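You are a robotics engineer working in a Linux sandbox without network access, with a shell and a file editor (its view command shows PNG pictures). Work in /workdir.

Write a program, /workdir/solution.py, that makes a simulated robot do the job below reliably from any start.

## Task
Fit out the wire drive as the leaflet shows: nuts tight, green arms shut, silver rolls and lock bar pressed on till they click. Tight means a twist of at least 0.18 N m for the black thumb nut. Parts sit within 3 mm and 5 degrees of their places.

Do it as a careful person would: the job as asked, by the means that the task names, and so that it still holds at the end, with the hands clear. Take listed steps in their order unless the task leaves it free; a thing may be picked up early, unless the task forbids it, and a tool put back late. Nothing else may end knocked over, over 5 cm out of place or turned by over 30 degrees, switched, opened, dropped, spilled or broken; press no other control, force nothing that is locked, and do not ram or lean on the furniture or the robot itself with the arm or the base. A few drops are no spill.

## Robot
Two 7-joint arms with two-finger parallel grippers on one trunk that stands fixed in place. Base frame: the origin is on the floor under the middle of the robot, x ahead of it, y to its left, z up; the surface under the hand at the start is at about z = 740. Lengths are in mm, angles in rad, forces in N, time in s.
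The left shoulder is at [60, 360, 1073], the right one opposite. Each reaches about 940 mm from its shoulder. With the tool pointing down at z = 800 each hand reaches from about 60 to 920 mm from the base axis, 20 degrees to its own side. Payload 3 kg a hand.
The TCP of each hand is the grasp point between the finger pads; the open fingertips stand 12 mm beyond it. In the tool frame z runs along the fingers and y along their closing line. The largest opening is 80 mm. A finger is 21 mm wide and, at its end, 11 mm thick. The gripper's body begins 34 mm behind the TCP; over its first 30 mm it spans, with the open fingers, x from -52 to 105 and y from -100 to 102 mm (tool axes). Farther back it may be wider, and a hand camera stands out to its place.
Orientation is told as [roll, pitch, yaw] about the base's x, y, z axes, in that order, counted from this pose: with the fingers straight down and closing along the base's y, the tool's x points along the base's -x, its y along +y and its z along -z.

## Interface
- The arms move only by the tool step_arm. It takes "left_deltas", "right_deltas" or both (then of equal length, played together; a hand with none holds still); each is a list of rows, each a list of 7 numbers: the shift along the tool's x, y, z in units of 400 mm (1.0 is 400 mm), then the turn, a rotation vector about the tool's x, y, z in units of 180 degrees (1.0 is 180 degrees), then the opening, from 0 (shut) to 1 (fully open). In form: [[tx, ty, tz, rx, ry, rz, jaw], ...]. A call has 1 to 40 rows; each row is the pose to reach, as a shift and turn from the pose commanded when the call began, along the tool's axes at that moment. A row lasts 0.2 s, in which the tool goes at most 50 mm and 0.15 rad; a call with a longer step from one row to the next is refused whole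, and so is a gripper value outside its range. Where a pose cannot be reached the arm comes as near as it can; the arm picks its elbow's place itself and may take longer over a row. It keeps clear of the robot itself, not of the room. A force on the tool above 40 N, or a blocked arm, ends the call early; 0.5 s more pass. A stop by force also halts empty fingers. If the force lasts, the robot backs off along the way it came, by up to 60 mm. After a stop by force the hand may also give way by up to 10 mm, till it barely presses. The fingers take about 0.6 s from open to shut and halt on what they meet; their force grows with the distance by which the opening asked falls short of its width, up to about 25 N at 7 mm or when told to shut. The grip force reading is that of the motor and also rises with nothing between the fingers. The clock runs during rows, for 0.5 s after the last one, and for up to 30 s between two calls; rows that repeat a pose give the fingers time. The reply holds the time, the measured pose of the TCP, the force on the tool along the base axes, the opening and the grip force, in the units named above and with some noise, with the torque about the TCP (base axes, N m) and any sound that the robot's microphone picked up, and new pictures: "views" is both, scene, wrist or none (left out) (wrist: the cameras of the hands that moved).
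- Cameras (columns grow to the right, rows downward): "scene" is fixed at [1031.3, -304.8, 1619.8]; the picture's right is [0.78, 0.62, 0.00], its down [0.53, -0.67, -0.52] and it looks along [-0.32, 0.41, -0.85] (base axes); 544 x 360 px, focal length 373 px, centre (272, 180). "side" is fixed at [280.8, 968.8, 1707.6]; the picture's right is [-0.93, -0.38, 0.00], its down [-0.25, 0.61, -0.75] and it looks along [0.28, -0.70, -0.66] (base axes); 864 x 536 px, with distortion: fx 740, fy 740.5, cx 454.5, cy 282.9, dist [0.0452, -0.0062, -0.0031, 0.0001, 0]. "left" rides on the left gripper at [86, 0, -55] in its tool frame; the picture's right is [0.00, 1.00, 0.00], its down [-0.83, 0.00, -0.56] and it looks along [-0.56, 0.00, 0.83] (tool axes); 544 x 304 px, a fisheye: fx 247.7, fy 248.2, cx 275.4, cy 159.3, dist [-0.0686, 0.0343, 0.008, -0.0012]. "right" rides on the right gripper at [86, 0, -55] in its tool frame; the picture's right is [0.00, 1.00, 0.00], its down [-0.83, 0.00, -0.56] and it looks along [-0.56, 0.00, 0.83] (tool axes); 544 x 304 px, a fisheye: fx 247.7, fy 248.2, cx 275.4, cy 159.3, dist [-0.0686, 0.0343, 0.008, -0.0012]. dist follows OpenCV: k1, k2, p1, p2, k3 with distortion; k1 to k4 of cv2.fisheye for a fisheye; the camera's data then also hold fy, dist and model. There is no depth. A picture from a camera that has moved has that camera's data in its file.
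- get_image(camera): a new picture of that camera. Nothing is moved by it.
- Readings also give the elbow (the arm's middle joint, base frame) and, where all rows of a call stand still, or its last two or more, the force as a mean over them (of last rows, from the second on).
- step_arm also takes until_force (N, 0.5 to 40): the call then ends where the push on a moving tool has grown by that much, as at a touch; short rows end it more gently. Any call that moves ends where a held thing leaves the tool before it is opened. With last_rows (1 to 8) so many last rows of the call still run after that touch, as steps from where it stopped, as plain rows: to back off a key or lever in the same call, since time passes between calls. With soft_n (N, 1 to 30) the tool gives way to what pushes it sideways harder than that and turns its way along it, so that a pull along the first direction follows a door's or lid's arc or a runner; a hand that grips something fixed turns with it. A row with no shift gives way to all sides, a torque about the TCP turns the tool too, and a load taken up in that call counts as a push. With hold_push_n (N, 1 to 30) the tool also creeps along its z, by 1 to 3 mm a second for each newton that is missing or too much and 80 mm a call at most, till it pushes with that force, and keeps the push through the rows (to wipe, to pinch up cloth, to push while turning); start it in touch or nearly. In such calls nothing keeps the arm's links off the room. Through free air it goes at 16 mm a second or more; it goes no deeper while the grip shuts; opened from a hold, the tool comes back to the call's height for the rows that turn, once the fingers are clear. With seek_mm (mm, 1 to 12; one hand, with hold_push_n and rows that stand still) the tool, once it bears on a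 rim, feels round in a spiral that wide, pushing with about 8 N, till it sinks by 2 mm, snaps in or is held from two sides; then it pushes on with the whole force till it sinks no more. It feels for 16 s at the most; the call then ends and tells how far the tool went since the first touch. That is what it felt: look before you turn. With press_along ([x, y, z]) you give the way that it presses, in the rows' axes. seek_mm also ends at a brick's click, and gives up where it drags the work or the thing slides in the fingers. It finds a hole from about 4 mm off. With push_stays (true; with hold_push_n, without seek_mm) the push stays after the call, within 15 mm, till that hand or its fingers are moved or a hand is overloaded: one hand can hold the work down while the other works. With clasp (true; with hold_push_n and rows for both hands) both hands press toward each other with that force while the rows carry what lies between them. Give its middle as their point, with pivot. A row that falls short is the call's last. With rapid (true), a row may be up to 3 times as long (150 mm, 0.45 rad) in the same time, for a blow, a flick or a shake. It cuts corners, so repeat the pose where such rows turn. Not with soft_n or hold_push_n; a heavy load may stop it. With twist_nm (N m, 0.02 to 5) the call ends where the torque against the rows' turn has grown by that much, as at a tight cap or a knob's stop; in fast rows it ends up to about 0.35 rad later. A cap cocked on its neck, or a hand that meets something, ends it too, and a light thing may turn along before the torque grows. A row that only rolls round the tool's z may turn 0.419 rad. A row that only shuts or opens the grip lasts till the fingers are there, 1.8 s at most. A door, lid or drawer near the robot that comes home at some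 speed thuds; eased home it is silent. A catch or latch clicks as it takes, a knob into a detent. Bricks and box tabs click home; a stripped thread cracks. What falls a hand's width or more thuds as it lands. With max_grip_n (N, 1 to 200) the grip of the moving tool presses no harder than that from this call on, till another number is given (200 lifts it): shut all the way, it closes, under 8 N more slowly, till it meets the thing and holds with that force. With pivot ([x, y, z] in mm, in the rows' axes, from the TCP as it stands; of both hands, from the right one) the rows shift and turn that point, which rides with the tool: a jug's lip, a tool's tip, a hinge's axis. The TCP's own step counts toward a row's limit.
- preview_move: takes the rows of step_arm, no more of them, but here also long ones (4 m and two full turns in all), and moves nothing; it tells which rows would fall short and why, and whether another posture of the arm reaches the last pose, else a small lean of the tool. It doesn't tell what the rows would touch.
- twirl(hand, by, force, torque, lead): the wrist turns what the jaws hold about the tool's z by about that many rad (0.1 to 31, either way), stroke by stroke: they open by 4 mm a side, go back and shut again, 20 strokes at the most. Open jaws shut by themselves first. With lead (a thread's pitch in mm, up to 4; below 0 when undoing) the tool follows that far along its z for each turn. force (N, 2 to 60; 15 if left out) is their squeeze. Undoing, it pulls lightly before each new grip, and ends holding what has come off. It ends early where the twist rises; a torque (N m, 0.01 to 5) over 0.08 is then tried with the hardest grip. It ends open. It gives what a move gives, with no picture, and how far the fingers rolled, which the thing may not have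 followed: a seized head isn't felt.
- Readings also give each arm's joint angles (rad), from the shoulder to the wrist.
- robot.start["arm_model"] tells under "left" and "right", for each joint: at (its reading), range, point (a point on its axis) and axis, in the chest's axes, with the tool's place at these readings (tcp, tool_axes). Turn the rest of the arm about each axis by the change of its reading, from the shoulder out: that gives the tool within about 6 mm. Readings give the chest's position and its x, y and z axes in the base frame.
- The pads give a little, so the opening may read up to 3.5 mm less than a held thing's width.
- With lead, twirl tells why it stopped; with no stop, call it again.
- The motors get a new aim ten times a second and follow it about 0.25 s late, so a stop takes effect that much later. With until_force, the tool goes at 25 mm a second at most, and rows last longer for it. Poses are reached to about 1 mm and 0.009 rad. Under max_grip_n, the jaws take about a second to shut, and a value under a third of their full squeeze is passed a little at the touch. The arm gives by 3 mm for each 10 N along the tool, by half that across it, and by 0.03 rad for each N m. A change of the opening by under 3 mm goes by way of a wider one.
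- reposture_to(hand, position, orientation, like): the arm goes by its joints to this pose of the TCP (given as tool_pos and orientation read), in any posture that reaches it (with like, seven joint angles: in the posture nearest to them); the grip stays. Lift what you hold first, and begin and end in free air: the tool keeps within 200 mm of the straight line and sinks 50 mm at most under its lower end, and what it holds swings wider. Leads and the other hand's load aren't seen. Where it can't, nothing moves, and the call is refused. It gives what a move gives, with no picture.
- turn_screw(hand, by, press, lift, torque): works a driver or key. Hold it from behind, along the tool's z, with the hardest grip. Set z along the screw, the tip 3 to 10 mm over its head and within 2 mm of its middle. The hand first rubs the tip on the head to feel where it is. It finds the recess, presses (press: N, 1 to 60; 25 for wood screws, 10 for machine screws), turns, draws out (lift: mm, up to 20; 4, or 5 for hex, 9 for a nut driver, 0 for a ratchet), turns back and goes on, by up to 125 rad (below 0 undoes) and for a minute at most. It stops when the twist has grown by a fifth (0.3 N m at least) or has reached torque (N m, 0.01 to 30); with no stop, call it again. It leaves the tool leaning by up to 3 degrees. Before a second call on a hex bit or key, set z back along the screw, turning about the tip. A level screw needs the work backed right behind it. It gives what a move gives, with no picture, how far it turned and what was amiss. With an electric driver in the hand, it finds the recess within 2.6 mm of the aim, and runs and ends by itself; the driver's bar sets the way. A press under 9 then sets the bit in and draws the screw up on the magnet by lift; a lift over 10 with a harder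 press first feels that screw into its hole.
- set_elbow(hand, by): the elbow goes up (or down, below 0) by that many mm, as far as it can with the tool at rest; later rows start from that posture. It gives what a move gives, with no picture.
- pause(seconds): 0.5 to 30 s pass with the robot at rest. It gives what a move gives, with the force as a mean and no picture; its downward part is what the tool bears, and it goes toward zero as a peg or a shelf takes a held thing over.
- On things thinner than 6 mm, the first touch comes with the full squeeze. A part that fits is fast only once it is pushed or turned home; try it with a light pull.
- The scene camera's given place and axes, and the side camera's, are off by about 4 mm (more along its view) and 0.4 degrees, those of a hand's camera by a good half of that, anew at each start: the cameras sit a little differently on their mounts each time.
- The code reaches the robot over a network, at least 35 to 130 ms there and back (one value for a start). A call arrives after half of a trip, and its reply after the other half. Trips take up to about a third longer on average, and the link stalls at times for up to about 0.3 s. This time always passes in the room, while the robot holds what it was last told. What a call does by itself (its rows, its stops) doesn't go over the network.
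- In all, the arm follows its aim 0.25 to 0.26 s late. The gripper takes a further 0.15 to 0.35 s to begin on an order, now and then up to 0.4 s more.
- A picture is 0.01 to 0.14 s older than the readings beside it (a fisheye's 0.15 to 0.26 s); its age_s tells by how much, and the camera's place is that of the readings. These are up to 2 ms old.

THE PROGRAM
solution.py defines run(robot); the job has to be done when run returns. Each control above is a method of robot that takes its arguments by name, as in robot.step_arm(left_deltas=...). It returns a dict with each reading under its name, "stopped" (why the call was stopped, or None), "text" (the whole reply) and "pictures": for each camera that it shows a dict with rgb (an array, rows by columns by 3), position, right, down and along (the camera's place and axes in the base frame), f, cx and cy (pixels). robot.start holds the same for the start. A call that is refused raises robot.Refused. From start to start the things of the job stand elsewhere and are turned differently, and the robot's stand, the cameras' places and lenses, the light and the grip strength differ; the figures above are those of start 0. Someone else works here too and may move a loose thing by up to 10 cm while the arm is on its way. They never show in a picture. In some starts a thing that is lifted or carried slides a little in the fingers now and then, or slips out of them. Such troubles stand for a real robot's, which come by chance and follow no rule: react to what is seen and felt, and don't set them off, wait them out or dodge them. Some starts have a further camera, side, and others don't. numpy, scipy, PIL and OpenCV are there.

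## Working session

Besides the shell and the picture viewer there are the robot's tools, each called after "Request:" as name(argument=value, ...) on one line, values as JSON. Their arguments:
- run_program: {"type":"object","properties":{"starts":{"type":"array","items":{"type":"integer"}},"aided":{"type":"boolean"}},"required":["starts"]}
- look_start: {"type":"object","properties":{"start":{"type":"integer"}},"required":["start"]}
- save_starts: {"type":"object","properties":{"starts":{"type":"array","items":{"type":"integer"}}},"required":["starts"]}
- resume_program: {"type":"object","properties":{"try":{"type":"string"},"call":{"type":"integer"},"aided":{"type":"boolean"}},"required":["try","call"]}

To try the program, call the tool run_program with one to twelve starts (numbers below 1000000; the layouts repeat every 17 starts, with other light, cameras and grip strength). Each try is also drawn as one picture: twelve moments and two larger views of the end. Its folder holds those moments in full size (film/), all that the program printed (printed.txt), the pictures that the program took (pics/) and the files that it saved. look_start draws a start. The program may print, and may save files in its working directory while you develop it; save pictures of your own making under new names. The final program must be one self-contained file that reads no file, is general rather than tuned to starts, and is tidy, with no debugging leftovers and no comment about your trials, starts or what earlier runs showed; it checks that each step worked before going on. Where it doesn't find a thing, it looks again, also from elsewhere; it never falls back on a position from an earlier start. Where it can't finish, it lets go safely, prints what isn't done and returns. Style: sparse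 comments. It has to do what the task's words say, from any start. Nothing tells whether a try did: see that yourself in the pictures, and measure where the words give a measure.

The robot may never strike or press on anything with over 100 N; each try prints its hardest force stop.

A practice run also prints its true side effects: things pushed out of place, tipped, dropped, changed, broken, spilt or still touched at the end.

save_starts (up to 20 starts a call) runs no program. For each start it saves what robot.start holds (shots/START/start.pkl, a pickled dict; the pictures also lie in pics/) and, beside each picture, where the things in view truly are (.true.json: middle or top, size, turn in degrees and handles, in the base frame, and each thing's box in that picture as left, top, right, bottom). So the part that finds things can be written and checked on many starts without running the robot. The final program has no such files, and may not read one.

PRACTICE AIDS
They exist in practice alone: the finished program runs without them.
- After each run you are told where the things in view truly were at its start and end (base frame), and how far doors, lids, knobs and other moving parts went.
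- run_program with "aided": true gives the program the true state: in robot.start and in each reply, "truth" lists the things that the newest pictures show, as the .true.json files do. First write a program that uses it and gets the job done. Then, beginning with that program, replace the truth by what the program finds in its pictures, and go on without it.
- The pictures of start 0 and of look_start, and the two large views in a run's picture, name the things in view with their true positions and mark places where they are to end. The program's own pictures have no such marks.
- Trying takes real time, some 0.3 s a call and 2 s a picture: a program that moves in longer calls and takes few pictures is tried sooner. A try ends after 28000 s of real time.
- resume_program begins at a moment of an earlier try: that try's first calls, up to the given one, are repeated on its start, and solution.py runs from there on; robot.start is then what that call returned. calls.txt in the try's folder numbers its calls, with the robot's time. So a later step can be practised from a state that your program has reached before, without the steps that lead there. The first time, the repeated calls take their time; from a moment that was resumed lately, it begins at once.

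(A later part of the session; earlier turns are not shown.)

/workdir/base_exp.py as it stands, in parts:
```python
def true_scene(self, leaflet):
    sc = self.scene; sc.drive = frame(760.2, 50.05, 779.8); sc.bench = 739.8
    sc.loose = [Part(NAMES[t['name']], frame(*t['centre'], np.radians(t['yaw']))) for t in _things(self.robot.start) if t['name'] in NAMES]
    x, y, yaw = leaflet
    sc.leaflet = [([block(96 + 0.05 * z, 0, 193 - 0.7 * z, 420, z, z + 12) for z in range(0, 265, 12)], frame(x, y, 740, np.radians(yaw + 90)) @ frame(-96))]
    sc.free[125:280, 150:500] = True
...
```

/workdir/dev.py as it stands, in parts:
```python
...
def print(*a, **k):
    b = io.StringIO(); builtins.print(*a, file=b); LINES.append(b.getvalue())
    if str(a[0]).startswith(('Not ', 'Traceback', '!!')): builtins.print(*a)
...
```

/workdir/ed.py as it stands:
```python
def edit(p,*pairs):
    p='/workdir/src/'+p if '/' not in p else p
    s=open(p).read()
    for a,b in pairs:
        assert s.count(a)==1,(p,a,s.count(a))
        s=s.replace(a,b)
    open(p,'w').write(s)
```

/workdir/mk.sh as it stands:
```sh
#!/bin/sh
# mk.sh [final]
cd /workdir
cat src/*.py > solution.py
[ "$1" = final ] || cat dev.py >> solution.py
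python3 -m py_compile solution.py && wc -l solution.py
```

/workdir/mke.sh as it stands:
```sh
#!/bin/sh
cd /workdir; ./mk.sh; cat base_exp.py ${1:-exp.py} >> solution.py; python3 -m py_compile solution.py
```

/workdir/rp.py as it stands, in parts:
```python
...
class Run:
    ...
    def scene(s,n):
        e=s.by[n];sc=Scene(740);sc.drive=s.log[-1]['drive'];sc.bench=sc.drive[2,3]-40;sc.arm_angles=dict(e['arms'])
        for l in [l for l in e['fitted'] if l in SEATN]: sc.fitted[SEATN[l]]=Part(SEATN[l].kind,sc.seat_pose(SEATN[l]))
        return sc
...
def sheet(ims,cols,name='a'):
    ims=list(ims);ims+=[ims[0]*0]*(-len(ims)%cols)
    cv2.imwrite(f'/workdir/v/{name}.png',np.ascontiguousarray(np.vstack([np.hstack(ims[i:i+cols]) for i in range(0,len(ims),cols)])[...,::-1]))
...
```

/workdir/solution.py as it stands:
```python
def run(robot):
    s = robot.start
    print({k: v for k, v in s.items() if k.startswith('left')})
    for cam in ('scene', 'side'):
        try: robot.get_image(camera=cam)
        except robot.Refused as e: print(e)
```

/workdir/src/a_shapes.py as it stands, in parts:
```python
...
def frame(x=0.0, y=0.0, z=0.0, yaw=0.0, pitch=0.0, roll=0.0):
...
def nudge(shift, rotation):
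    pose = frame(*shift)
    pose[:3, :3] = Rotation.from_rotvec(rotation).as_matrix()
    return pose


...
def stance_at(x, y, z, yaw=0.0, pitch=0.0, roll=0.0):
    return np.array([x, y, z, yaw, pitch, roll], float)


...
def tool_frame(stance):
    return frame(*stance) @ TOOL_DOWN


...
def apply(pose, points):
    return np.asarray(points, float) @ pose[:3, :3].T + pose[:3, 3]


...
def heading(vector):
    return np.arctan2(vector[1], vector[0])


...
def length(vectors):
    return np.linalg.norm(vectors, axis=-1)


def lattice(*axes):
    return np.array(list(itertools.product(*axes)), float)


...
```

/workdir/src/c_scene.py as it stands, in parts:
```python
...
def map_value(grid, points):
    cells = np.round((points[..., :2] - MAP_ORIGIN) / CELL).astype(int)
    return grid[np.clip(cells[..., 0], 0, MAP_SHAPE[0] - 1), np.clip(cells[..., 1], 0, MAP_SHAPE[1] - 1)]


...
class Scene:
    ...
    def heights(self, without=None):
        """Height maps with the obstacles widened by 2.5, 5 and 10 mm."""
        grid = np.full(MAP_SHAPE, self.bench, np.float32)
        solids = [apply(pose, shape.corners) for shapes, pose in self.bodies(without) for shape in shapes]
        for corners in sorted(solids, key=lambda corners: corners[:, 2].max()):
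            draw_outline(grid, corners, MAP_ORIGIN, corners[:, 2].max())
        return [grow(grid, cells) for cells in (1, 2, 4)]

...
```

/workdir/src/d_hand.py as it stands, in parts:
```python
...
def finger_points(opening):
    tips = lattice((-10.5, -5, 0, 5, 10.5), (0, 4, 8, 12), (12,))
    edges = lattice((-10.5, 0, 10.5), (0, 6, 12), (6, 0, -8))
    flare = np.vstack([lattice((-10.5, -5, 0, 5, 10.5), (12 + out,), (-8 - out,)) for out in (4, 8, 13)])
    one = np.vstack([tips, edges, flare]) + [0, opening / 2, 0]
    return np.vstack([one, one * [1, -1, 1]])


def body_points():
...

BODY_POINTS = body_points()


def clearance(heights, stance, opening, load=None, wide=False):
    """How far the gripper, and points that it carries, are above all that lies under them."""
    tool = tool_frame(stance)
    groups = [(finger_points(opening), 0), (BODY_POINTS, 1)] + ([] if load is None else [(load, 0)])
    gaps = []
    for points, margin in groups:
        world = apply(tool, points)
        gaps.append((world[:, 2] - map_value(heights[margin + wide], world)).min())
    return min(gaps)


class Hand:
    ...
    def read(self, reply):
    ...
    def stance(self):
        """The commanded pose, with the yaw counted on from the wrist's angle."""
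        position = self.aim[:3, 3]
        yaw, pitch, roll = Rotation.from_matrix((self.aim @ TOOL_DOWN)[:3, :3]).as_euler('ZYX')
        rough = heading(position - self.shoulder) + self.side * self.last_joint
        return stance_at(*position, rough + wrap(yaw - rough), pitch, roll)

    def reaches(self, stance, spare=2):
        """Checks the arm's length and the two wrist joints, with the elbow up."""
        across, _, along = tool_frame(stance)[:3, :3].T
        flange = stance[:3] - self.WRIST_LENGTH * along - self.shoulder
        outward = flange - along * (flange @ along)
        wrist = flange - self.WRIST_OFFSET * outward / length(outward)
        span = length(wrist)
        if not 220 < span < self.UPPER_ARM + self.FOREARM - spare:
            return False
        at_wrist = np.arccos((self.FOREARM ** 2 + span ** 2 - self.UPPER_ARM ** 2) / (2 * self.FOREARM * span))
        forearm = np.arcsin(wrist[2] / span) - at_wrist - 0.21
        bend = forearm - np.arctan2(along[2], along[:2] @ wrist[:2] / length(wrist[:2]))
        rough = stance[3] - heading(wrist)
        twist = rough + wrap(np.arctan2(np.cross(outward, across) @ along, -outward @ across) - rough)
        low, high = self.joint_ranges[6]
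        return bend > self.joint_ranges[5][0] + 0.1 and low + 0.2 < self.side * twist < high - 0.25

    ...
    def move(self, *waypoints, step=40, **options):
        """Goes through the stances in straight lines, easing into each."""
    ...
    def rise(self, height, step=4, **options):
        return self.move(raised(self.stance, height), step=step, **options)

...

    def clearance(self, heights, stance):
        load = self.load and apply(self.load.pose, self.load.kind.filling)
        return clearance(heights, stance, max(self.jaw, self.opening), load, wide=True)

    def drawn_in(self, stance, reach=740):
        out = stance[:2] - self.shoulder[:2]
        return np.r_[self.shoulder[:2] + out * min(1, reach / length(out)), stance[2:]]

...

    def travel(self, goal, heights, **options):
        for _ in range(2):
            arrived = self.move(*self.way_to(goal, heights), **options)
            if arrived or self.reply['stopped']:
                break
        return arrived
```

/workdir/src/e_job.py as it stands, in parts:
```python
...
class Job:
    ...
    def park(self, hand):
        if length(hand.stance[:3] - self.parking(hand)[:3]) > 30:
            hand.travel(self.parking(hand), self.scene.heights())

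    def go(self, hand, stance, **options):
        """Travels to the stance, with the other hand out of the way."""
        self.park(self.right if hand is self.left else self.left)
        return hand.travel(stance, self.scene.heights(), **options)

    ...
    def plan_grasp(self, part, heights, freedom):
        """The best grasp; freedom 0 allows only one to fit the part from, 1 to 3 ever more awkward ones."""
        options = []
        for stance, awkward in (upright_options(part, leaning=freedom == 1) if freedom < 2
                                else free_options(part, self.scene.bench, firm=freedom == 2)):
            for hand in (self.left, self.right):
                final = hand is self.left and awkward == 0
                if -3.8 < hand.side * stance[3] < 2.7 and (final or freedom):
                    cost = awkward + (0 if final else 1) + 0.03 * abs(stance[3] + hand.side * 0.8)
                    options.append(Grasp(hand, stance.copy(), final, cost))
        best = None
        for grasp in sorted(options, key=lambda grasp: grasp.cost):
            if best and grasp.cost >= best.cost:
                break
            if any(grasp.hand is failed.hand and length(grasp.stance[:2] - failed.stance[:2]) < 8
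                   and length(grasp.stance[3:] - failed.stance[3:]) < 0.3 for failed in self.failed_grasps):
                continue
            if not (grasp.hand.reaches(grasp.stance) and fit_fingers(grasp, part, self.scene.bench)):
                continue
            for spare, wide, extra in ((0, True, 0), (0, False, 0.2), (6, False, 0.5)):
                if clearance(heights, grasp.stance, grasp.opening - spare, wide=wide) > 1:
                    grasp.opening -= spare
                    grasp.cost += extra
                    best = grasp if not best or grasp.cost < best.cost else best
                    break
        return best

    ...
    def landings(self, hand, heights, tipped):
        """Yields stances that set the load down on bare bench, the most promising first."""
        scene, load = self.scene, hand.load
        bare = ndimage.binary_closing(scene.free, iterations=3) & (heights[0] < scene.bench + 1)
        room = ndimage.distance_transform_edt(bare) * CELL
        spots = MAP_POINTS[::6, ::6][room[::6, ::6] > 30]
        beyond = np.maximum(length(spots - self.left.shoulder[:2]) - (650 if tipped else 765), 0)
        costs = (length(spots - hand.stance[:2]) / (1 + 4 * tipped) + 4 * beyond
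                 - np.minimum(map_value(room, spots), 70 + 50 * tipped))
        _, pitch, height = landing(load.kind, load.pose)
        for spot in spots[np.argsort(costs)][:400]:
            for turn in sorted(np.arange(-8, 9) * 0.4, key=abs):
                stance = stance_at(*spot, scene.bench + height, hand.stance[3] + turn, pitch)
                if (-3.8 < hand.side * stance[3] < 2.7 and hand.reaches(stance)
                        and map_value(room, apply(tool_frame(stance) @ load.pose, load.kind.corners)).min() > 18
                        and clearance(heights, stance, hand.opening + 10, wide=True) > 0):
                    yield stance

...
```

```bash
cd /workdir && cat base_exp.py; cat > exp.py <<'E'

def _exp(self):
    true_scene(self, (977, -23, -92)); L = self.left
    self.park(self.right)
    def show(tag):
        builtins.print('RES', tag, np.round(L.stance, 2).tolist(), L.reply['left_joint angles'], L.reply['left_elbow'], (L.reply['stopped'] or '')[:30], [l[:60] for l in L.reply['text'].split('\n') if 'leant' in l])
    self.go(L, stance_at(655, 315, 842, 1.2)); show('look')
    self.go(L, stance_at(637, 340, 800, -0.93, -0.4)); show('pick')
    self.go(L, stance_at(655, 328, 880, -0.93, 1.15)); show('over')
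    L.move(stance_at(655, 328, 800, -0.93, 1.15), step=3); show('down')
    self.robot.get_image(camera='scene'); self.robot.get_image(camera='side')
    L.rise(80)
    self.go(L, stance_at(655, 315, 842, 0)); show('look')
    self.go(L, stance_at(946, 286, 810, -2.6, 0.95, 0.15)); show('far')
    L.move(stance_at(946, 286, 785, -2.6, 0.95, 0.15), step=3); show('fardown')
    self.robot.get_image(camera='scene'); self.robot.get_image(camera='side')
    L.rise(60)
Job.do = _exp
E
sed -i "s/^MODES = .*/MODES = set(); FLIP = ['lock bar']; DONE = set()/" dev.py; ./mke.sh
```

```text
def true_scene(self, leaflet):
    sc = self.scene; sc.drive = frame(760.2, 50.05, 779.8); sc.bench = 739.8
    sc.loose = [Part(NAMES[t['name']], frame(*t['centre'], np.radians(t['yaw']))) for t in _things(self.robot.start) if t['name'] in NAMES]
    x, y, yaw = leaflet
    sc.leaflet = [([block(96 + 0.05 * z, 0, 193 - 0.7 * z, 420, z, z + 12) for z in range(0, 265, 12)], frame(x, y, 740, np.radians(yaw + 90)) @ frame(-96))]
    sc.free[125:280, 150:500] = True
def preview(hand, stances):
    rows = []
    prev = hand.stance; path = []
    for st in stances:
        n = int(np.ceil(max(length(st[3:] - prev[3:]) / 0.5, 1)))
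        path += list(np.linspace(prev, st, n + 1)[1:]); prev = st
    for st in path:
        step = inverse(hand.aim) @ tool_frame(st)
        rows.append(np.r_[step[:3, 3] / 400, rotation_vector(step) / PI, 1].tolist())
    o = hand.robot.r.preview_move(**{hand.name + '_deltas': rows})
    return o, len(rows)
1800 solution.py
```

Request:
run_program(starts=[217], aided=true)

```text
start 217: the program ran to its end; ended at 55 s after 19 calls; force stops 1, the hardest at 42 N; side effects: none; picture: runs/035_start217/film.png
truly, at the start (base frame, mm): gold drive roll middle [634.0, 219.0, 746.0], turned -76.0 degrees; gold drive roll middle [583.0, 350.0, 746.0], turned -95.0 degrees; blue wire guide middle [775.0, 308.0, 757.0], turned -124.0 degrees; yellow wire guide middle [939.0, 241.0, 757.0], turned -98.0 degrees; white wire guide middle [806.0, 202.0, 757.0], turned -76.0 degrees; black thumb nut middle [753.0, 255.0, 752.0], turned -75.0 degrees; silver pressure roll middle [639.0, -141.0, 746.0], turned -104.0 degrees; black thumb nut middle [812.0, 377.0, 752.0], turned -80.0 degrees; silver pressure roll middle [601.0, -245.0, 746.0], turned -115.0 degrees; red lock bar middle [782.0, -169.0, 748.0], turned -123.0 degrees; right pressure arm middle [789.0, -12.0, 787.0], turned to 45.0 degrees (shut 0.0, open 45.0)
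truly, at the end (base frame, mm): gold drive roll middle [634.0, 219.0, 746.0], turned -76.0 degrees; gold drive roll middle [583.0, 350.0, 746.0], turned -95.0 degrees; blue wire guide middle [775.0, 308.0, 757.0], turned -124.0 degrees; yellow wire guide middle [939.0, 241.0, 757.0], turned -98.0 degrees; white wire guide middle [806.0, 202.0, 757.0], turned -76.0 degrees; black thumb nut middle [753.0, 255.0, 752.0], turned -75.0 degrees; silver pressure roll middle [639.0, -141.0, 746.0], turned -104.0 degrees; black thumb nut middle [812.0, 377.0, 752.0], turned -80.0 degrees; silver pressure roll middle [601.0, -245.0, 746.0], turned -115.0 degrees; red lock bar middle [782.0, -169.0, 748.0], turned -123.0 degrees
truly, parts that move: right pressure arm turns from 0 (shut) to 45 (open) degrees: 45 at the start, 45 to 45 on the way, 45 at the end; left pressure arm turns from 0 (shut) to 45 (open) degrees: 45 at the start, 45 to 45 on the way, 45 at the end
RES look [655.06, 315.1, 841.92, 1.2, -0.0, 0.0] [0.021, 0.483, 0.054, 2.042, -0.051, 0.618, 1.309] [281.7, 353.3, 1313.4]  []
RES pick [636.96, 340.0, 799.98, -0.93, -0.4, 0.0] [-0.864, 0.752, 0.752, 2.218, -0.56, 0.208, -0.682] [268.2, 522.7, 1259.9]  []
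RES over [654.88, 327.94, 880.06, -0.93, 1.15, 0.0] [0.096, 1.033, 0.307, 1.126, -0.834, 2.059, -0.485] [373.4, 304.8, 1167.4]  []
RES down [654.98, 328.08, 799.94, -0.93, 1.15, -0.0] [0.122, 1.199, 0.272, 1.023, -0.833, 1.995, -0.464] [374.9, 295.8, 1113.6]  []
RES look [654.96, 314.8, 842.04, -0.0, 0.0, 0.0] [-0.389, 0.541, 0.471, 2.028, -0.391, 0.661, 0.335] [283.6, 413.6, 1305.9]  []
RES far [946.4, 283.7, 817.8, -2.57, 0.94, 0.21] [-0.044, 1.374, 0.269, 0.754, -1.545, 0.412, -1.489] [385.7, 353.0, 1056.6]  []
RES fardown [947.5, 282.1, 813.7, -2.55, 0.94, 0.26] [-0.047, 1.388, 0.264, 0.744, -1.543, 0.372, -1.477] [390.2, 352.7, 1053.7] stopped in row 4 (left hand):  []
cpu 1 wall 23 pics 0
```

```bash
cd /workdir && ls runs/035_start217/pics; tail -8 runs/035_start217/log.txt | cut -c1-420; python3 -c "
import cv2,glob,numpy as np
fs=sorted(glob.glob('runs/035_start217/pics/*.png'))[-4:]
ims=[cv2.resize(cv2.imread(f),(816,520)) for f in fs]
print(fs)
cv2.imwrite('v/a.png',np.vstack([np.hstack(ims[:2]),np.hstack(ims[2:])]))
"; ls runs/033_start217/pics | grep scene
```

```text
000_left.json
000_left.png
000_right.json
000_right.png
000_scene.json
000_scene.png
000_side.json
000_side.png
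010_scene.json
010_scene.png
011_side.json
011_side.png
021_scene.json
021_scene.png
022_side.json
022_side.png
#10 30 l _exp>go>travel>move  p[654.8, 314.0, 842.2] o[0.001, 0.002, -0.002] j80.2 F[-0.1, 0.1, 0.4]  
#11 36 l _exp>go>travel>move  p[884.8, 290.4, 938.6] o[0.119, 0.752, -2.06] j80.2 F[0.5, 0.4, -0.9]  
#12 39 l _exp>go>travel>move  p[946.6, 282.5, 824.1] o[0.27, 0.935, -2.541] j80.2 F[-10.6, 0.8, 19.4]  
#13 42 l _exp>go>travel>move  p[946.4, 283.7, 817.8] o[0.211, 0.942, -2.571] j80.2 F[-17.5, 1.4, 31.0]  
#14 43 l _exp>move  p[947.5, 282.1, 813.7] o[0.26, 0.936, -2.548] j80.2 F[0.2, -2.0, 1.5] stopped in row 4 (left hand): the force on the tool passed its limit at 42 N (the readings are from after the  
#17 47 l _exp>rise>move  p[948.3, 282.7, 872.8] o[0.222, 0.941, -2.564] j80.2 F[0.0, 0.0, 0.2]  
#18 53 l stand_down>park>travel>move  p[497.9, 483.1, 996.6] o[0.047, 0.133, -0.319] j80.2 F[-0.4, 0.0, 0.2]  
#19 55 l stand_down>park>travel>move  p[429.2, 519.4, 1000.1] o[-0.002, 0.0, -0.003] j80.2 F[0.9, -0.4, -1.0]  
['runs/035_start217/pics/010_scene.png', 'runs/035_start217/pics/011_side.png', 'runs/035_start217/pics/021_scene.png', 'runs/035_start217/pics/022_side.png']
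000_scene.json
000_scene.png
044_scene.json
044_scene.png
118_scene.json
118_scene.png
369_scene.json
369_scene.png
371_scene.json
371_scene.png
430_scene.json
430_scene.png
459_scene.json
459_scene.png
```

View /workdir/v/a.png

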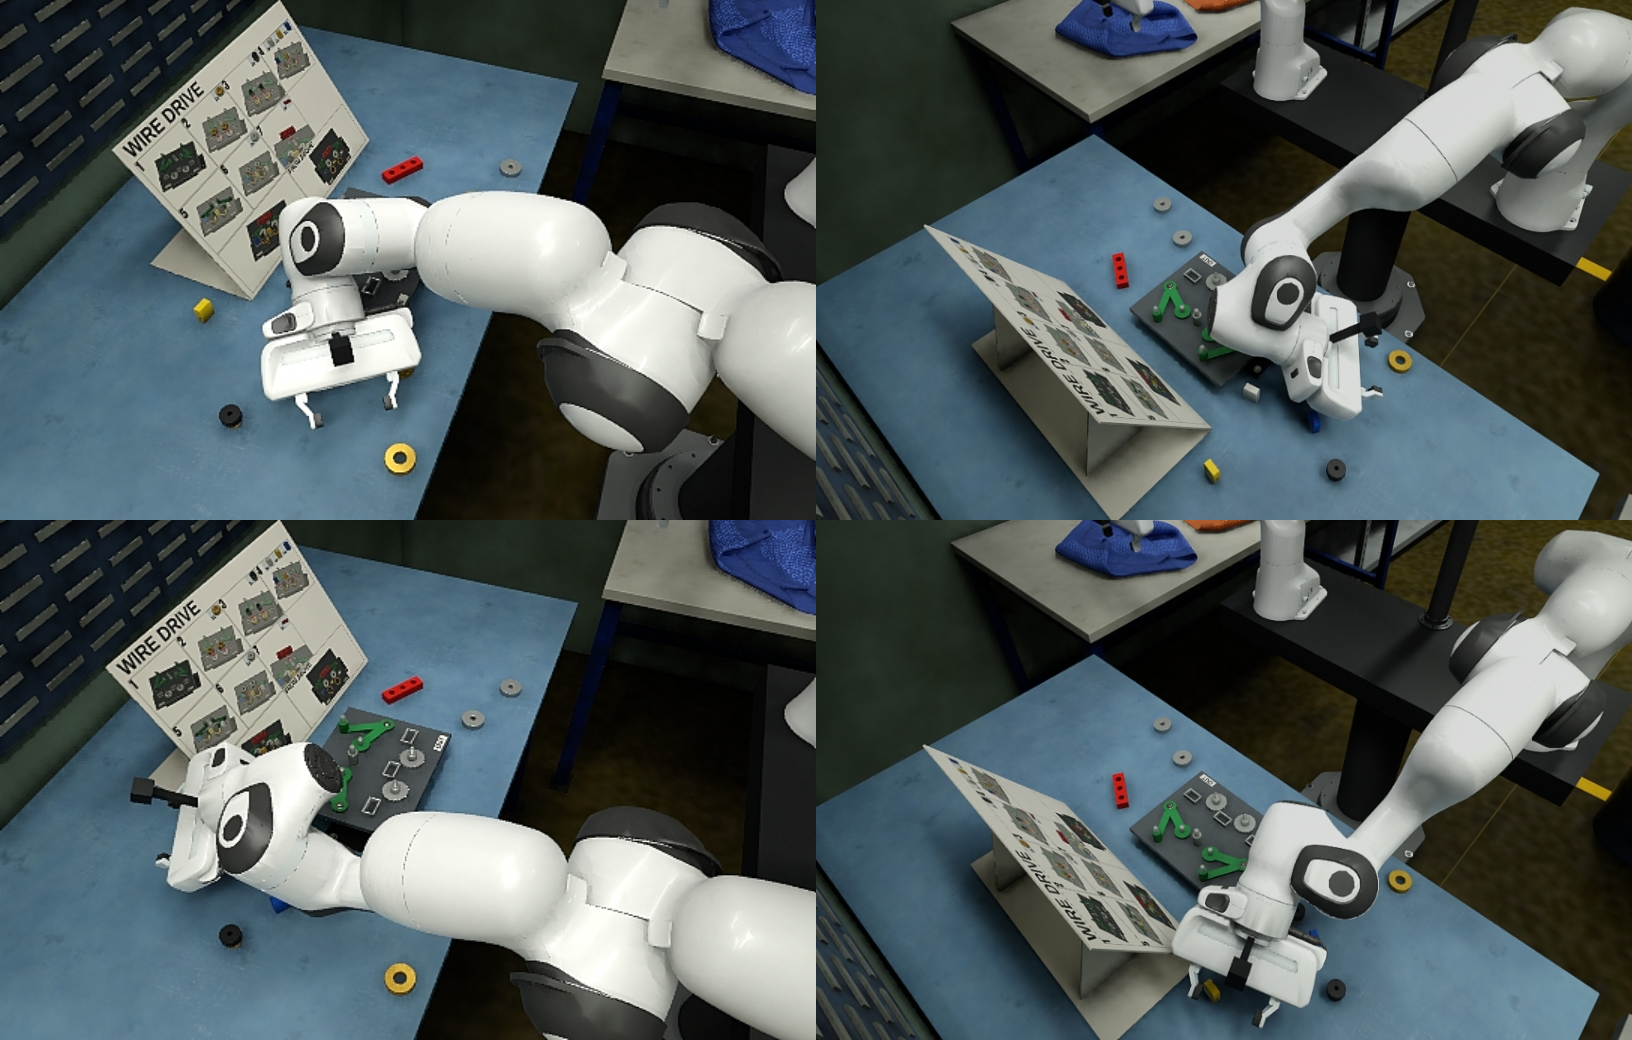

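```bash
cd /workdir && python3 -c "
import cv2,glob,numpy as np
fs=['runs/033_start217/pics/%s_scene.png'%n for n in ('369','430')]
ims=[cv2.resize(cv2.imread(f),(816,540)) for f in fs]
cv2.imwrite('v/a.png',np.hstack(ims))
"; cat runs/033_start217/pics/369_scene.json | head -30
```

```text
{"position": [460.7, 633.6, 1542.4], "right": [-0.9323, -0.3616, 0.0], "down": [-0.2805, 0.7231, -0.6313], "along": [0.2283, -0.5885, -0.7756], "f": 427.1, "cx": 272.0, "cy": 180.0, "age_s": 0.051}
```

View /workdir/v/a.png

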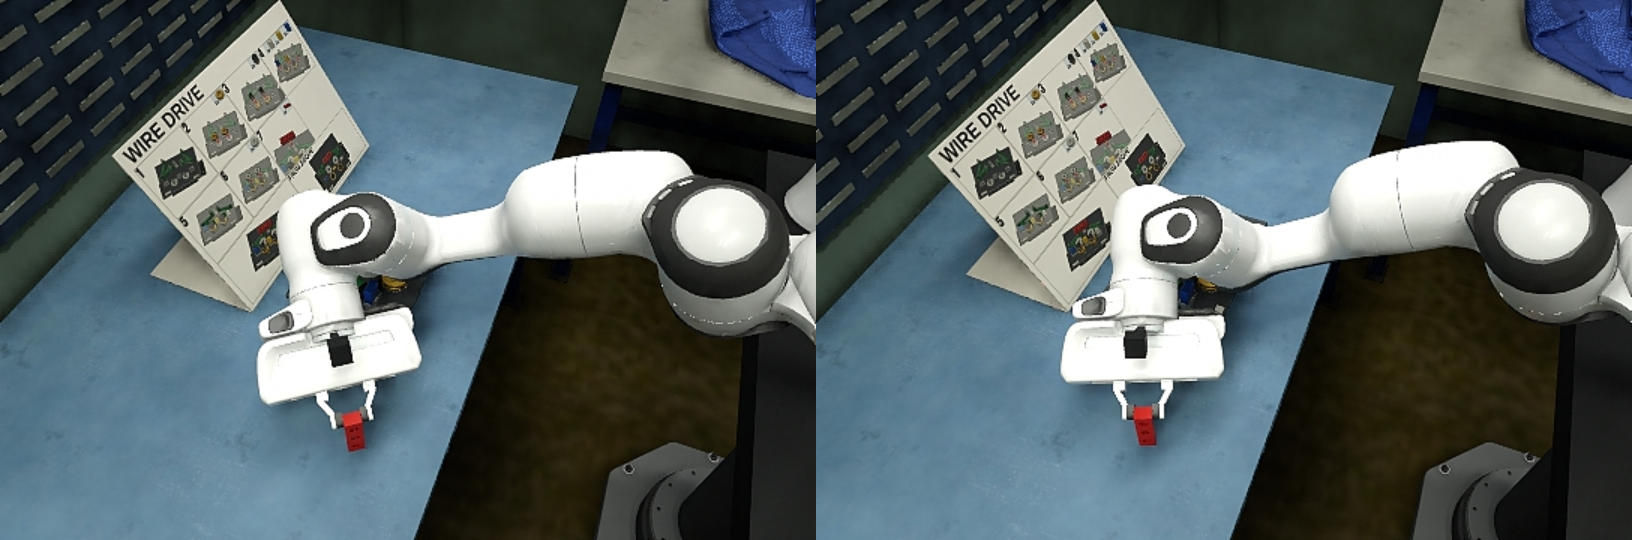

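```bash
cd /workdir && cat > t30.py <<'E'
from rp import *
S=pickle.load(open('shots/217/start.pkl','rb')) if glob.glob('shots/217') else pickle.load(open('shots/0/start.pkl','rb'))
def fk(name,q,S=S):
    m=S['arm_model'][name];T=frame(*S['chest position']);out=[]
    for at,p,a,qi in zip(m['at'],m['point'],m['axis'],q):
        out.append((apply(T,p),T[:3,:3]@a))
        T=T@frame(*p)@nudge((0,0,0),np.array(a)*(qi-at))@frame(*-np.array(p))
    return out,apply(T,m['tcp'])
if __name__=='__main__':
    print(S['arm_model']['right'])
    ims=[]
    for f,q in (('010_scene',[0.122, 1.199, 0.272, 1.023, -0.833, 1.995, -0.464]),('011_side',[0.122, 1.199, 0.272, 1.023, -0.833, 1.995, -0.464]),('021_scene',[-0.047, 1.388, 0.264, 0.744, -1.543, 0.372, -1.477]),('022_side',[-0.047, 1.388, 0.264, 0.744, -1.543, 0.372, -1.477])):
        J,tcp=fk('left',q);print(tcp,J[3][0],J[5])
        c=json.load(open(f'runs/035_start217/pics/{f}.json'));im=cv2.imread(f'runs/035_start217/pics/{f}.png')[...,::-1];z=816/im.shape[1];im=cv2.resize(im,(816,int(im.shape[0]*z)))
        def pr(p):
            d=p-c['position'];w=d@c['along'];return tuple(int(z*u) for u in (c['cx']+c['f']*(d@c['right'])/w,c['cy']+c['f']*(d@c['down'])/w)),int(z*c['f']*55/w)
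        for k,col in ((0,(255,255,0)),(75,(255,0,0)),(-75,(0,255,0))):
            u,r=pr(J[5][0]+k*J[5][1]);cv2.circle(im,u,r,col,2)
        ims.append(cv2.copyMakeBorder(im,0,545-im.shape[0],0,0,0))
    sheet(ims,2)
E
python3 t30.py
```

```text
{'at': [0.17, 0.07976, 0.08971, 1.94517, -0.00803, 1.11701, 0.26285], 'range': [[-2.86234, 2.86234], [-1.72788, 1.72788], [-2.86234, 2.86234], [0.10472, 3.03687], [-2.86234, 2.86234], [-0.57596, 3.12414], [-3.64774, 2.07694]], 'point': [[60.0, -360.0, 0.0], [60.0, -360.0, 0.0], [84.8, -355.7, 315.0], [164.3, -334.6, 308.5], [532.6, -236.2, 214.3], [532.6, -236.2, 214.3], [617.6, -213.3, 107.3]], 'axis': [[0.0, 0.0, 1.0], [-0.1691, 0.9856, 0.0], [0.0784, 0.0135, 0.9968], [-0.2565, 0.9665, 0.0071], [0.8679, 0.2336, -0.4383], [-0.2599, 0.9657, 0.0], [0.0, 0.0, -1.0]], 'slides': [False, False, False, False, False, False, False], 'tcp': [617.6, -213.3, 7.3], 'tool_axes': [[-1.0, 0.0, 0.0], [0.0, 1.0, 0.0], [0.0, 0.0, -1.0]]}
[655.04 328.91 799.96] [ 378.07  298.68 1113.7 ] (array([717.69, 179.85, 956.37]), array([0.61, 0.68, 0.41]))
[655.04 328.91 799.96] [ 378.07  298.68 1113.7 ] (array([717.69, 179.85, 956.37]), array([0.61, 0.68, 0.41]))
[946.64 281.65 811.84] [ 385.74  353.79 1052.07] (array([755.48, 319.02, 924.39]), array([0.53, 0.24, 0.81]))
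[946.64 281.65 811.84] [ 385.74  353.79 1052.07] (array([755.48, 319.02, 924.39]), array([0.53, 0.24, 0.81]))
```

View /workdir/v/a.png

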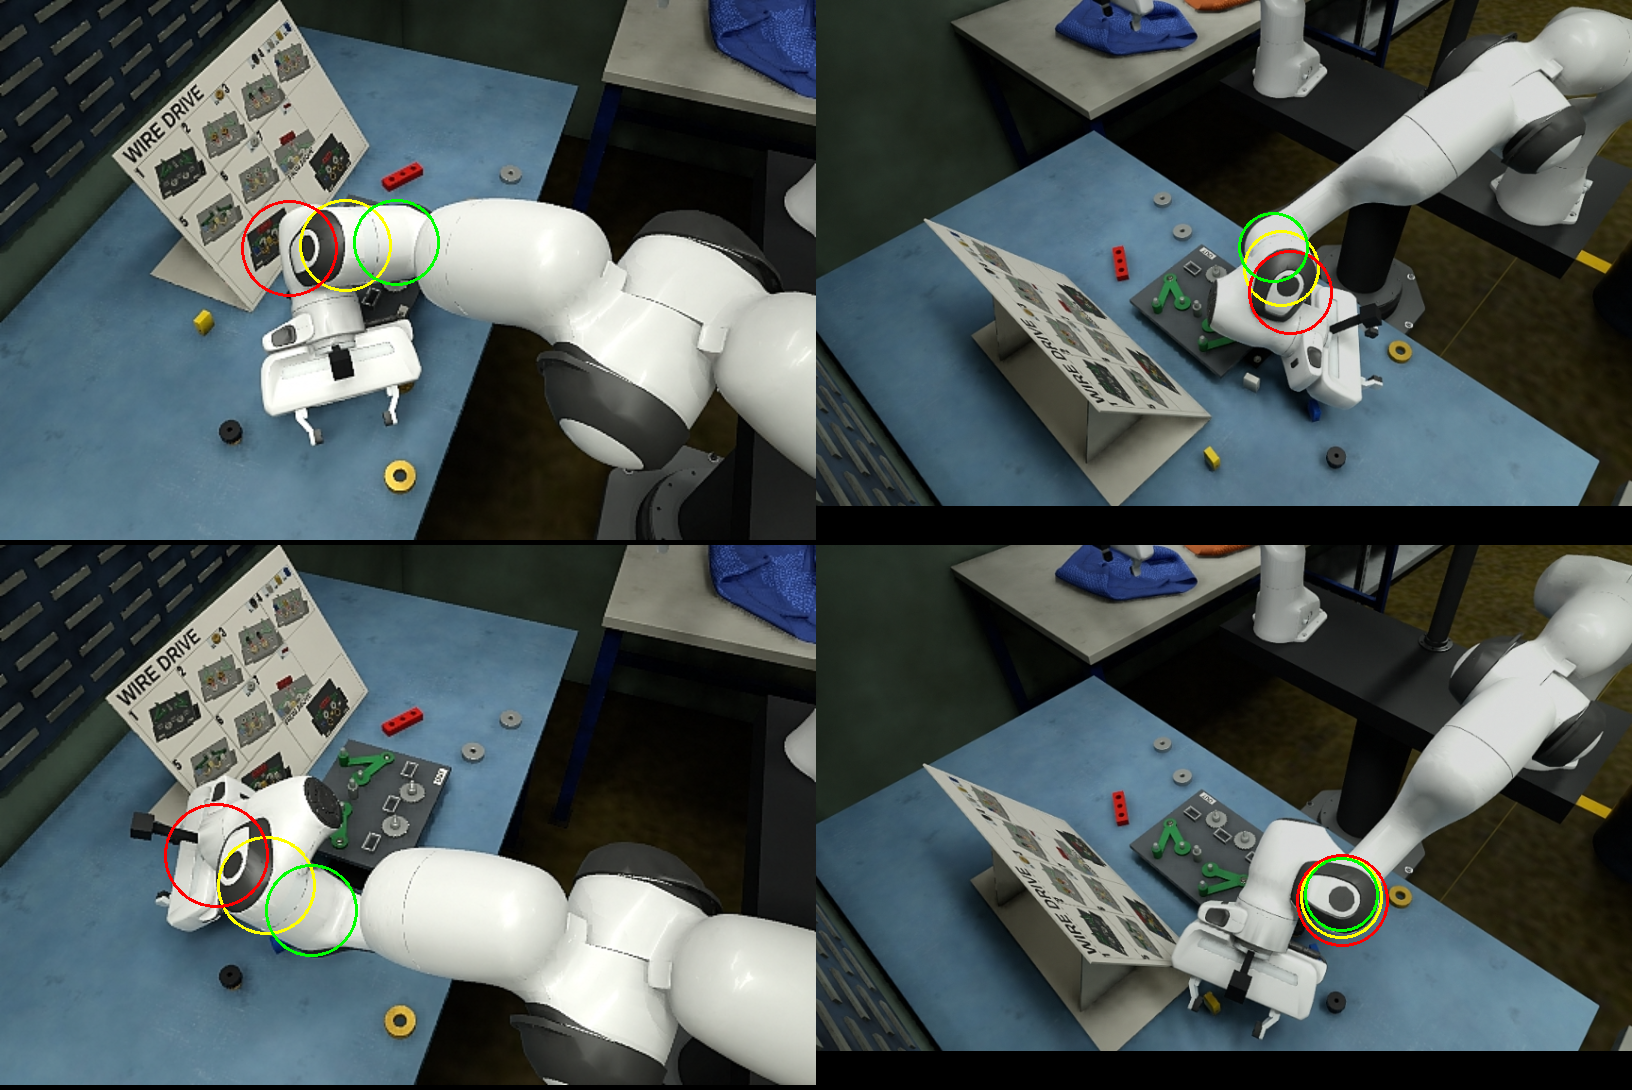

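```bash
cd /workdir && cat > t31.py <<'E'
from t30 import *
ims=[]
for st in (0,3,5,8):
    S=pickle.load(open(f'shots/{st}/start.pkl','rb'))
    for cam in ('scene','side'):
        if cam not in S['pictures']: continue
        c=S['pictures'][cam];im=c['rgb'];z=544/im.shape[1];im=cv2.resize(im,(544,int(im.shape[0]*z)))
        def pr(p):
            d=p-c['position'];w=d@c['along'];return tuple(int(z*u) for u in (c['cx']+c['f']*(d@c['right'])/w,c['cy']+c['f']*(d@c['down'])/w)),int(z*c['f']*55/w)
        for name in ('left','right'):
            J,tcp=fk(name,S[name+'_joint angles'],S)
            for k,col in ((0,(255,255,0)),(-75,(0,255,0))):
                u,r=pr(J[5][0]+k*J[5][1]);cv2.circle(im,u,r,col,1)
        ims.append(cv2.copyMakeBorder(im,0,365-im.shape[0],0,0,0))
sheet(ims[:6],3)
E
python3 t31.py
```

```text
(no output)
```

View /workdir/v/a.png

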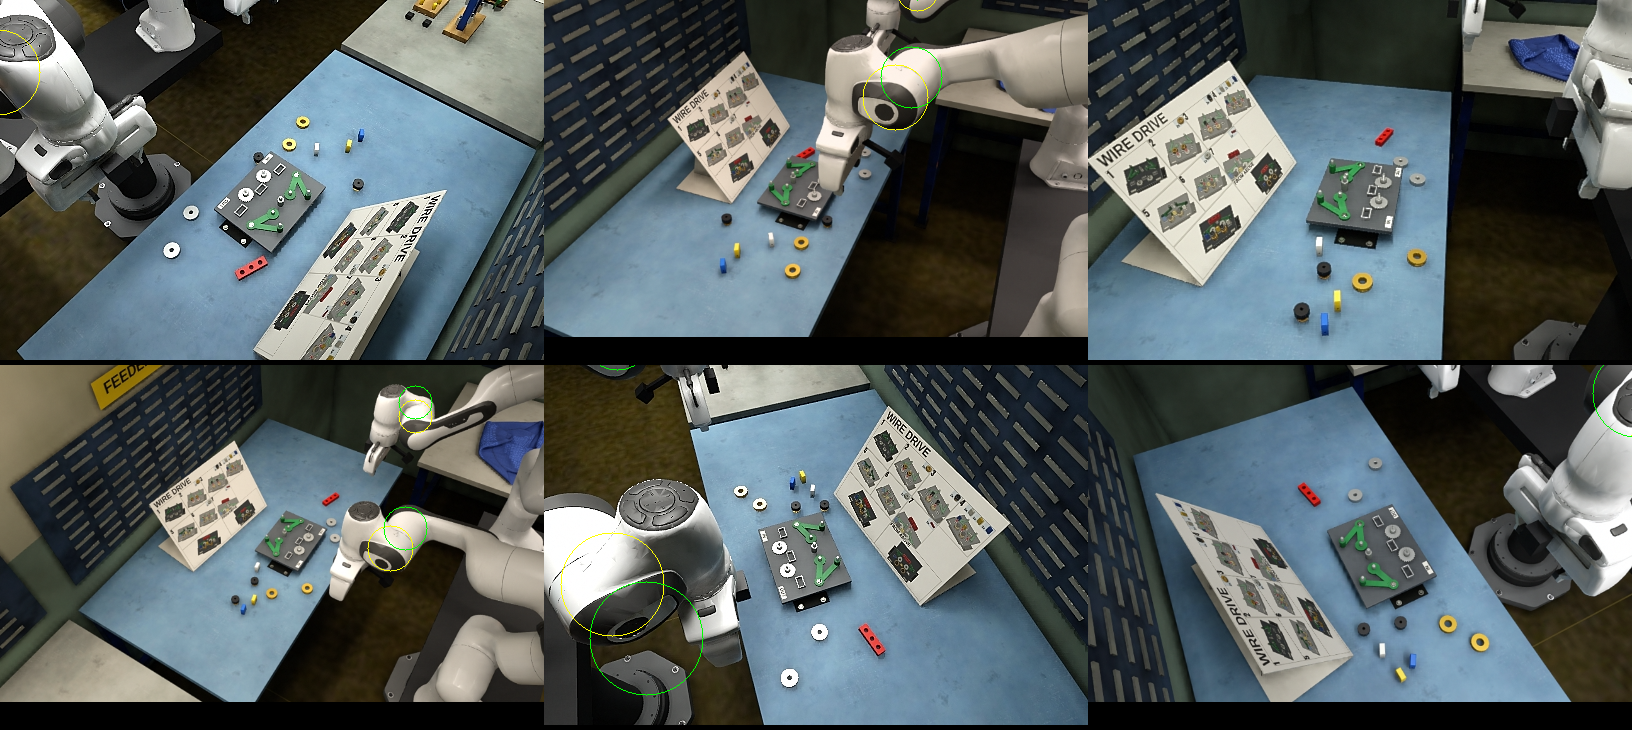

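```bash
cd /workdir && cp -r src old/src_033 && cat > e.py <<'E'
from ed import edit
edit('d_hand.py',
('''BODY_POINTS = body_points()


def clearance(heights, stance, opening, load=None, wide=False):
    """How far the gripper, and points that it carries, are above all that lies under them."""
    tool = tool_frame(stance)
    groups = [(finger_points(opening), 0), (BODY_POINTS, 1)] + ([] if load is None else [(load, 0)])
    gaps = []
    for points, margin in groups:
        world = apply(tool, points)
        gaps.append((world[:, 2] - map_value(heights[margin + wide], world)).min())
    return min(gaps)
''','''BODY_POINTS = body_points()
HOUSING_POINTS = lattice((-45, -15, 15, 45), (-45, -15, 15, 45), (0, 45, 90, 130))
'''),
('''    def reaches(self, stance, spare=2):
        """Checks the arm's length and the two wrist joints, with the elbow up."""
        across, _, along = tool_frame(stance)[:3, :3].T
        flange = stance[:3] - self.WRIST_LENGTH * along - self.shoulder
        outward = flange - along * (flange @ along)
        wrist = flange - self.WRIST_OFFSET * outward / length(outward)
        span = length(wrist)
        if not 220 < span < self.UPPER_ARM + self.FOREARM - spare:
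            return False
        at_wrist = np.arccos((self.FOREARM ** 2 + span ** 2 - self.UPPER_ARM ** 2) / (2 * self.FOREARM * span))
        forearm = np.arcsin(wrist[2] / span) - at_wrist - 0.21
        bend = forearm - np.arctan2(along[2], along[:2] @ wrist[:2] / length(wrist[:2]))
        rough''','''    def wrist(self, stance, forearm=None):
        """The wrist's centre as seen from the shoulder, and the way from there to the tool's axis."""
        along = tool_frame(stance)[:3, 2]
        flange = stance[:3] - self.WRIST_LENGTH * along - self.shoulder
        forearm = flange if forearm is None else forearm
        outward = forearm - along * (forearm @ along)
        outward /= np.copysign(length(outward), outward @ flange)
        return flange - self.WRIST_OFFSET * outward, outward

    def forearm_slope(self, wrist):
        span = length(wrist)
        cosine = (self.FOREARM ** 2 + span ** 2 - self.UPPER_ARM ** 2) / (2 * self.FOREARM * span)
        return np.arcsin(wrist[2] / span) - np.arccos(min(cosine, 1)) - 0.21

    def housing(self, stance):
        """Points of the wrist's housing, which stands out to one side."""
        wrist, _ = self.wrist(stance)
        wrist, outward = self.wrist(stance, frame(yaw=heading(wrist), pitch=-self.forearm_slope(wrist))[:3, 0])
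        along = tool_frame(stance)[:3, 2]
        return self.shoulder + wrist + HOUSING_POINTS @ [along, outward, self.side * np.cross(along, outward)]

    def reaches(self, stance, spare=2):
        """Checks the arm's length and the two wrist joints, with the elbow up."""
        across, _, along = tool_frame(stance)[:3, :3].T
        wrist, outward = self.wrist(stance)
        if not 220 < length(wrist) < self.UPPER_ARM + self.FOREARM - spare:
            return False
        bend = self.forearm_slope(wrist) - np.arctan2(along[2], along[:2] @ wrist[:2] / length(wrist[:2]))
        rough'''),
('''    def clearance(self, heights, stance):
        load = self.load and apply(self.load.pose, self.load.kind.filling)
        return clearance(heights, stance, max(self.jaw, self.opening), load, wide=True)
''','''    def clearance(self, heights, stance, opening=None, wide=True):
        """How far the hand is above all that lies under it: as it is now, or empty at this opening."""
        tool = tool_frame(stance)
        groups = [(apply(tool, finger_points(opening or max(self.jaw, self.opening))), 0),
                  (apply(tool, BODY_POINTS), 1), (self.housing(stance) - [0, 0, 15], 1)]
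        if self.load and not opening:
            groups.append((apply(tool @ self.load.pose, self.load.kind.filling), 0))
        return min((points[:, 2] - map_value(heights[margin + wide], points)).min() for points, margin in groups)
'''),
('''    def travel(self, goal, heights, **options):
''','''    def travel(self, goal, heights, **options):
        if abs(goal[4]) > 0.5:
            # The elbow drifts down by itself, and a leaning tool leaves no room for that.
            self.rise(10)
            self.read(self.robot.set_elbow(hand=self.name, by=250))
            self.aim = self.tool
'''))
edit('e_job.py',
("if clearance(heights, grasp.stance, grasp.opening - spare, wide=wide) > 1:","if grasp.hand.clearance(heights, grasp.stance, grasp.opening - spare, wide) > 1:"),
("and clearance(heights, stance, hand.opening + 10, wide=True) > 0):","and hand.clearance(heights, stance, hand.opening + 10) > 0):"))
E
python3 e.py; cat ed.py; cat > exp.py <<'E'

def _exp(self):
    true_scene(self, (977, -23, -92)); rng = np.random.default_rng(1); out = []
    self.park(self.right)
    for hand in (self.left, self.right):
        for k in range(22):
            while True:
                st = stance_at(rng.uniform(580, 940), hand.side * rng.uniform(200, 450), 880, hand.side * rng.uniform(-3.7, 2.6), rng.choice([-0.9, -0.6, 0.6, 0.8, 1.0, 1.15]))
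                if hand.reaches(st) and hand.clearance(self.scene.heights(), st) > 40: break
            self.go(hand, hand.drawn_in(stance_at(*st[:3], hand.side * rng.uniform(-3.3, 1.2)), 700))
            e0 = hand.reply[hand.name + '_elbow']
            ok = self.go(hand, st)
            q1 = hand.reply[hand.name + '_joint angles']; e1 = hand.reply[hand.name + '_elbow']; p1 = hand.tool
            o = self.robot.set_elbow(hand=hand.name, by=250); hand.read(o); hand.aim = hand.tool
            out.append((hand.name, st, ok, e0, q1, e1, o[hand.name + '_joint angles'], o[hand.name + '_elbow'], length(hand.tool[:3, 3] - p1[:3, 3]), o['text'][-300:]))
    pickle.dump(out, open('elbow.pkl', 'wb'))
Job.do = _exp
E
./mke.sh
```

```text
def edit(p,*pairs):
    p='/workdir/src/'+p if '/' not in p else p
    s=open(p).read()
    for a,b in pairs:
        assert s.count(a)==1,(p,a,s.count(a))
        s=s.replace(a,b)
    open(p,'w').write(s)
1816 solution.py
```

Request:
run_program(starts=[217], aided=true)

```text
start 217: the program ran to its end; ended at 562 s after 246 calls; force stops 0; side effects: none; picture: runs/036_start217/film.png
truly, at the start (base frame, mm): gold drive roll middle [634.0, 219.0, 746.0], turned -76.0 degrees; gold drive roll middle [583.0, 350.0, 746.0], turned -95.0 degrees; blue wire guide middle [775.0, 308.0, 757.0], turned -124.0 degrees; yellow wire guide middle [939.0, 241.0, 757.0], turned -98.0 degrees; white wire guide middle [806.0, 202.0, 757.0], turned -76.0 degrees; black thumb nut middle [753.0, 255.0, 752.0], turned -75.0 degrees; silver pressure roll middle [639.0, -141.0, 746.0], turned -104.0 degrees; black thumb nut middle [812.0, 377.0, 752.0], turned -80.0 degrees; silver pressure roll middle [601.0, -245.0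, 746.0], turned -115.0 degrees; red lock bar middle [782.0, -169.0, 748.0], turned -123.0 degrees; right pressure arm middle [789.0, -12.0, 787.0], turned to 45.0 degrees (shut 0.0, open 45.0)
truly, at the end (base frame, mm): gold drive roll middle [634.0, 219.0, 746.0], turned -76.0 degrees; gold drive roll middle [583.0, 350.0, 746.0], turned -95.0 degrees; blue wire guide middle [775.0, 308.0, 757.0], turned -124.0 degrees; yellow wire guide middle [939.0, 241.0, 757.0], turned -98.0 degrees; white wire guide middle [806.0, 202.0, 757.0], turned -76.0 degrees; black thumb nut middle [753.0, 255.0, 752.0], turned -75.0 degrees; silver pressure roll middle [639.0, -141.0, 746.0], turned -104.0 degrees; black thumb nut middle [812.0, 377.0, 752.0], turned -80.0 degrees; silver pressure roll middle [601.0, -245.0, 746.0], turned -115.0 degrees; red lock bar middle [782.0, -169.0, 748.0], turned -123.0 degrees
truly, parts that move: right pressure arm turns from 0 (shut) to 45 (open) degrees: 45 at the start, 45 to 45 on the way, 45 at the end; left pressure arm turns from 0 (shut) to 45 (open) degrees: 45 at the start, 45 to 45 on the way, 45 at the end
cpu 11 wall 197 pics 0
```

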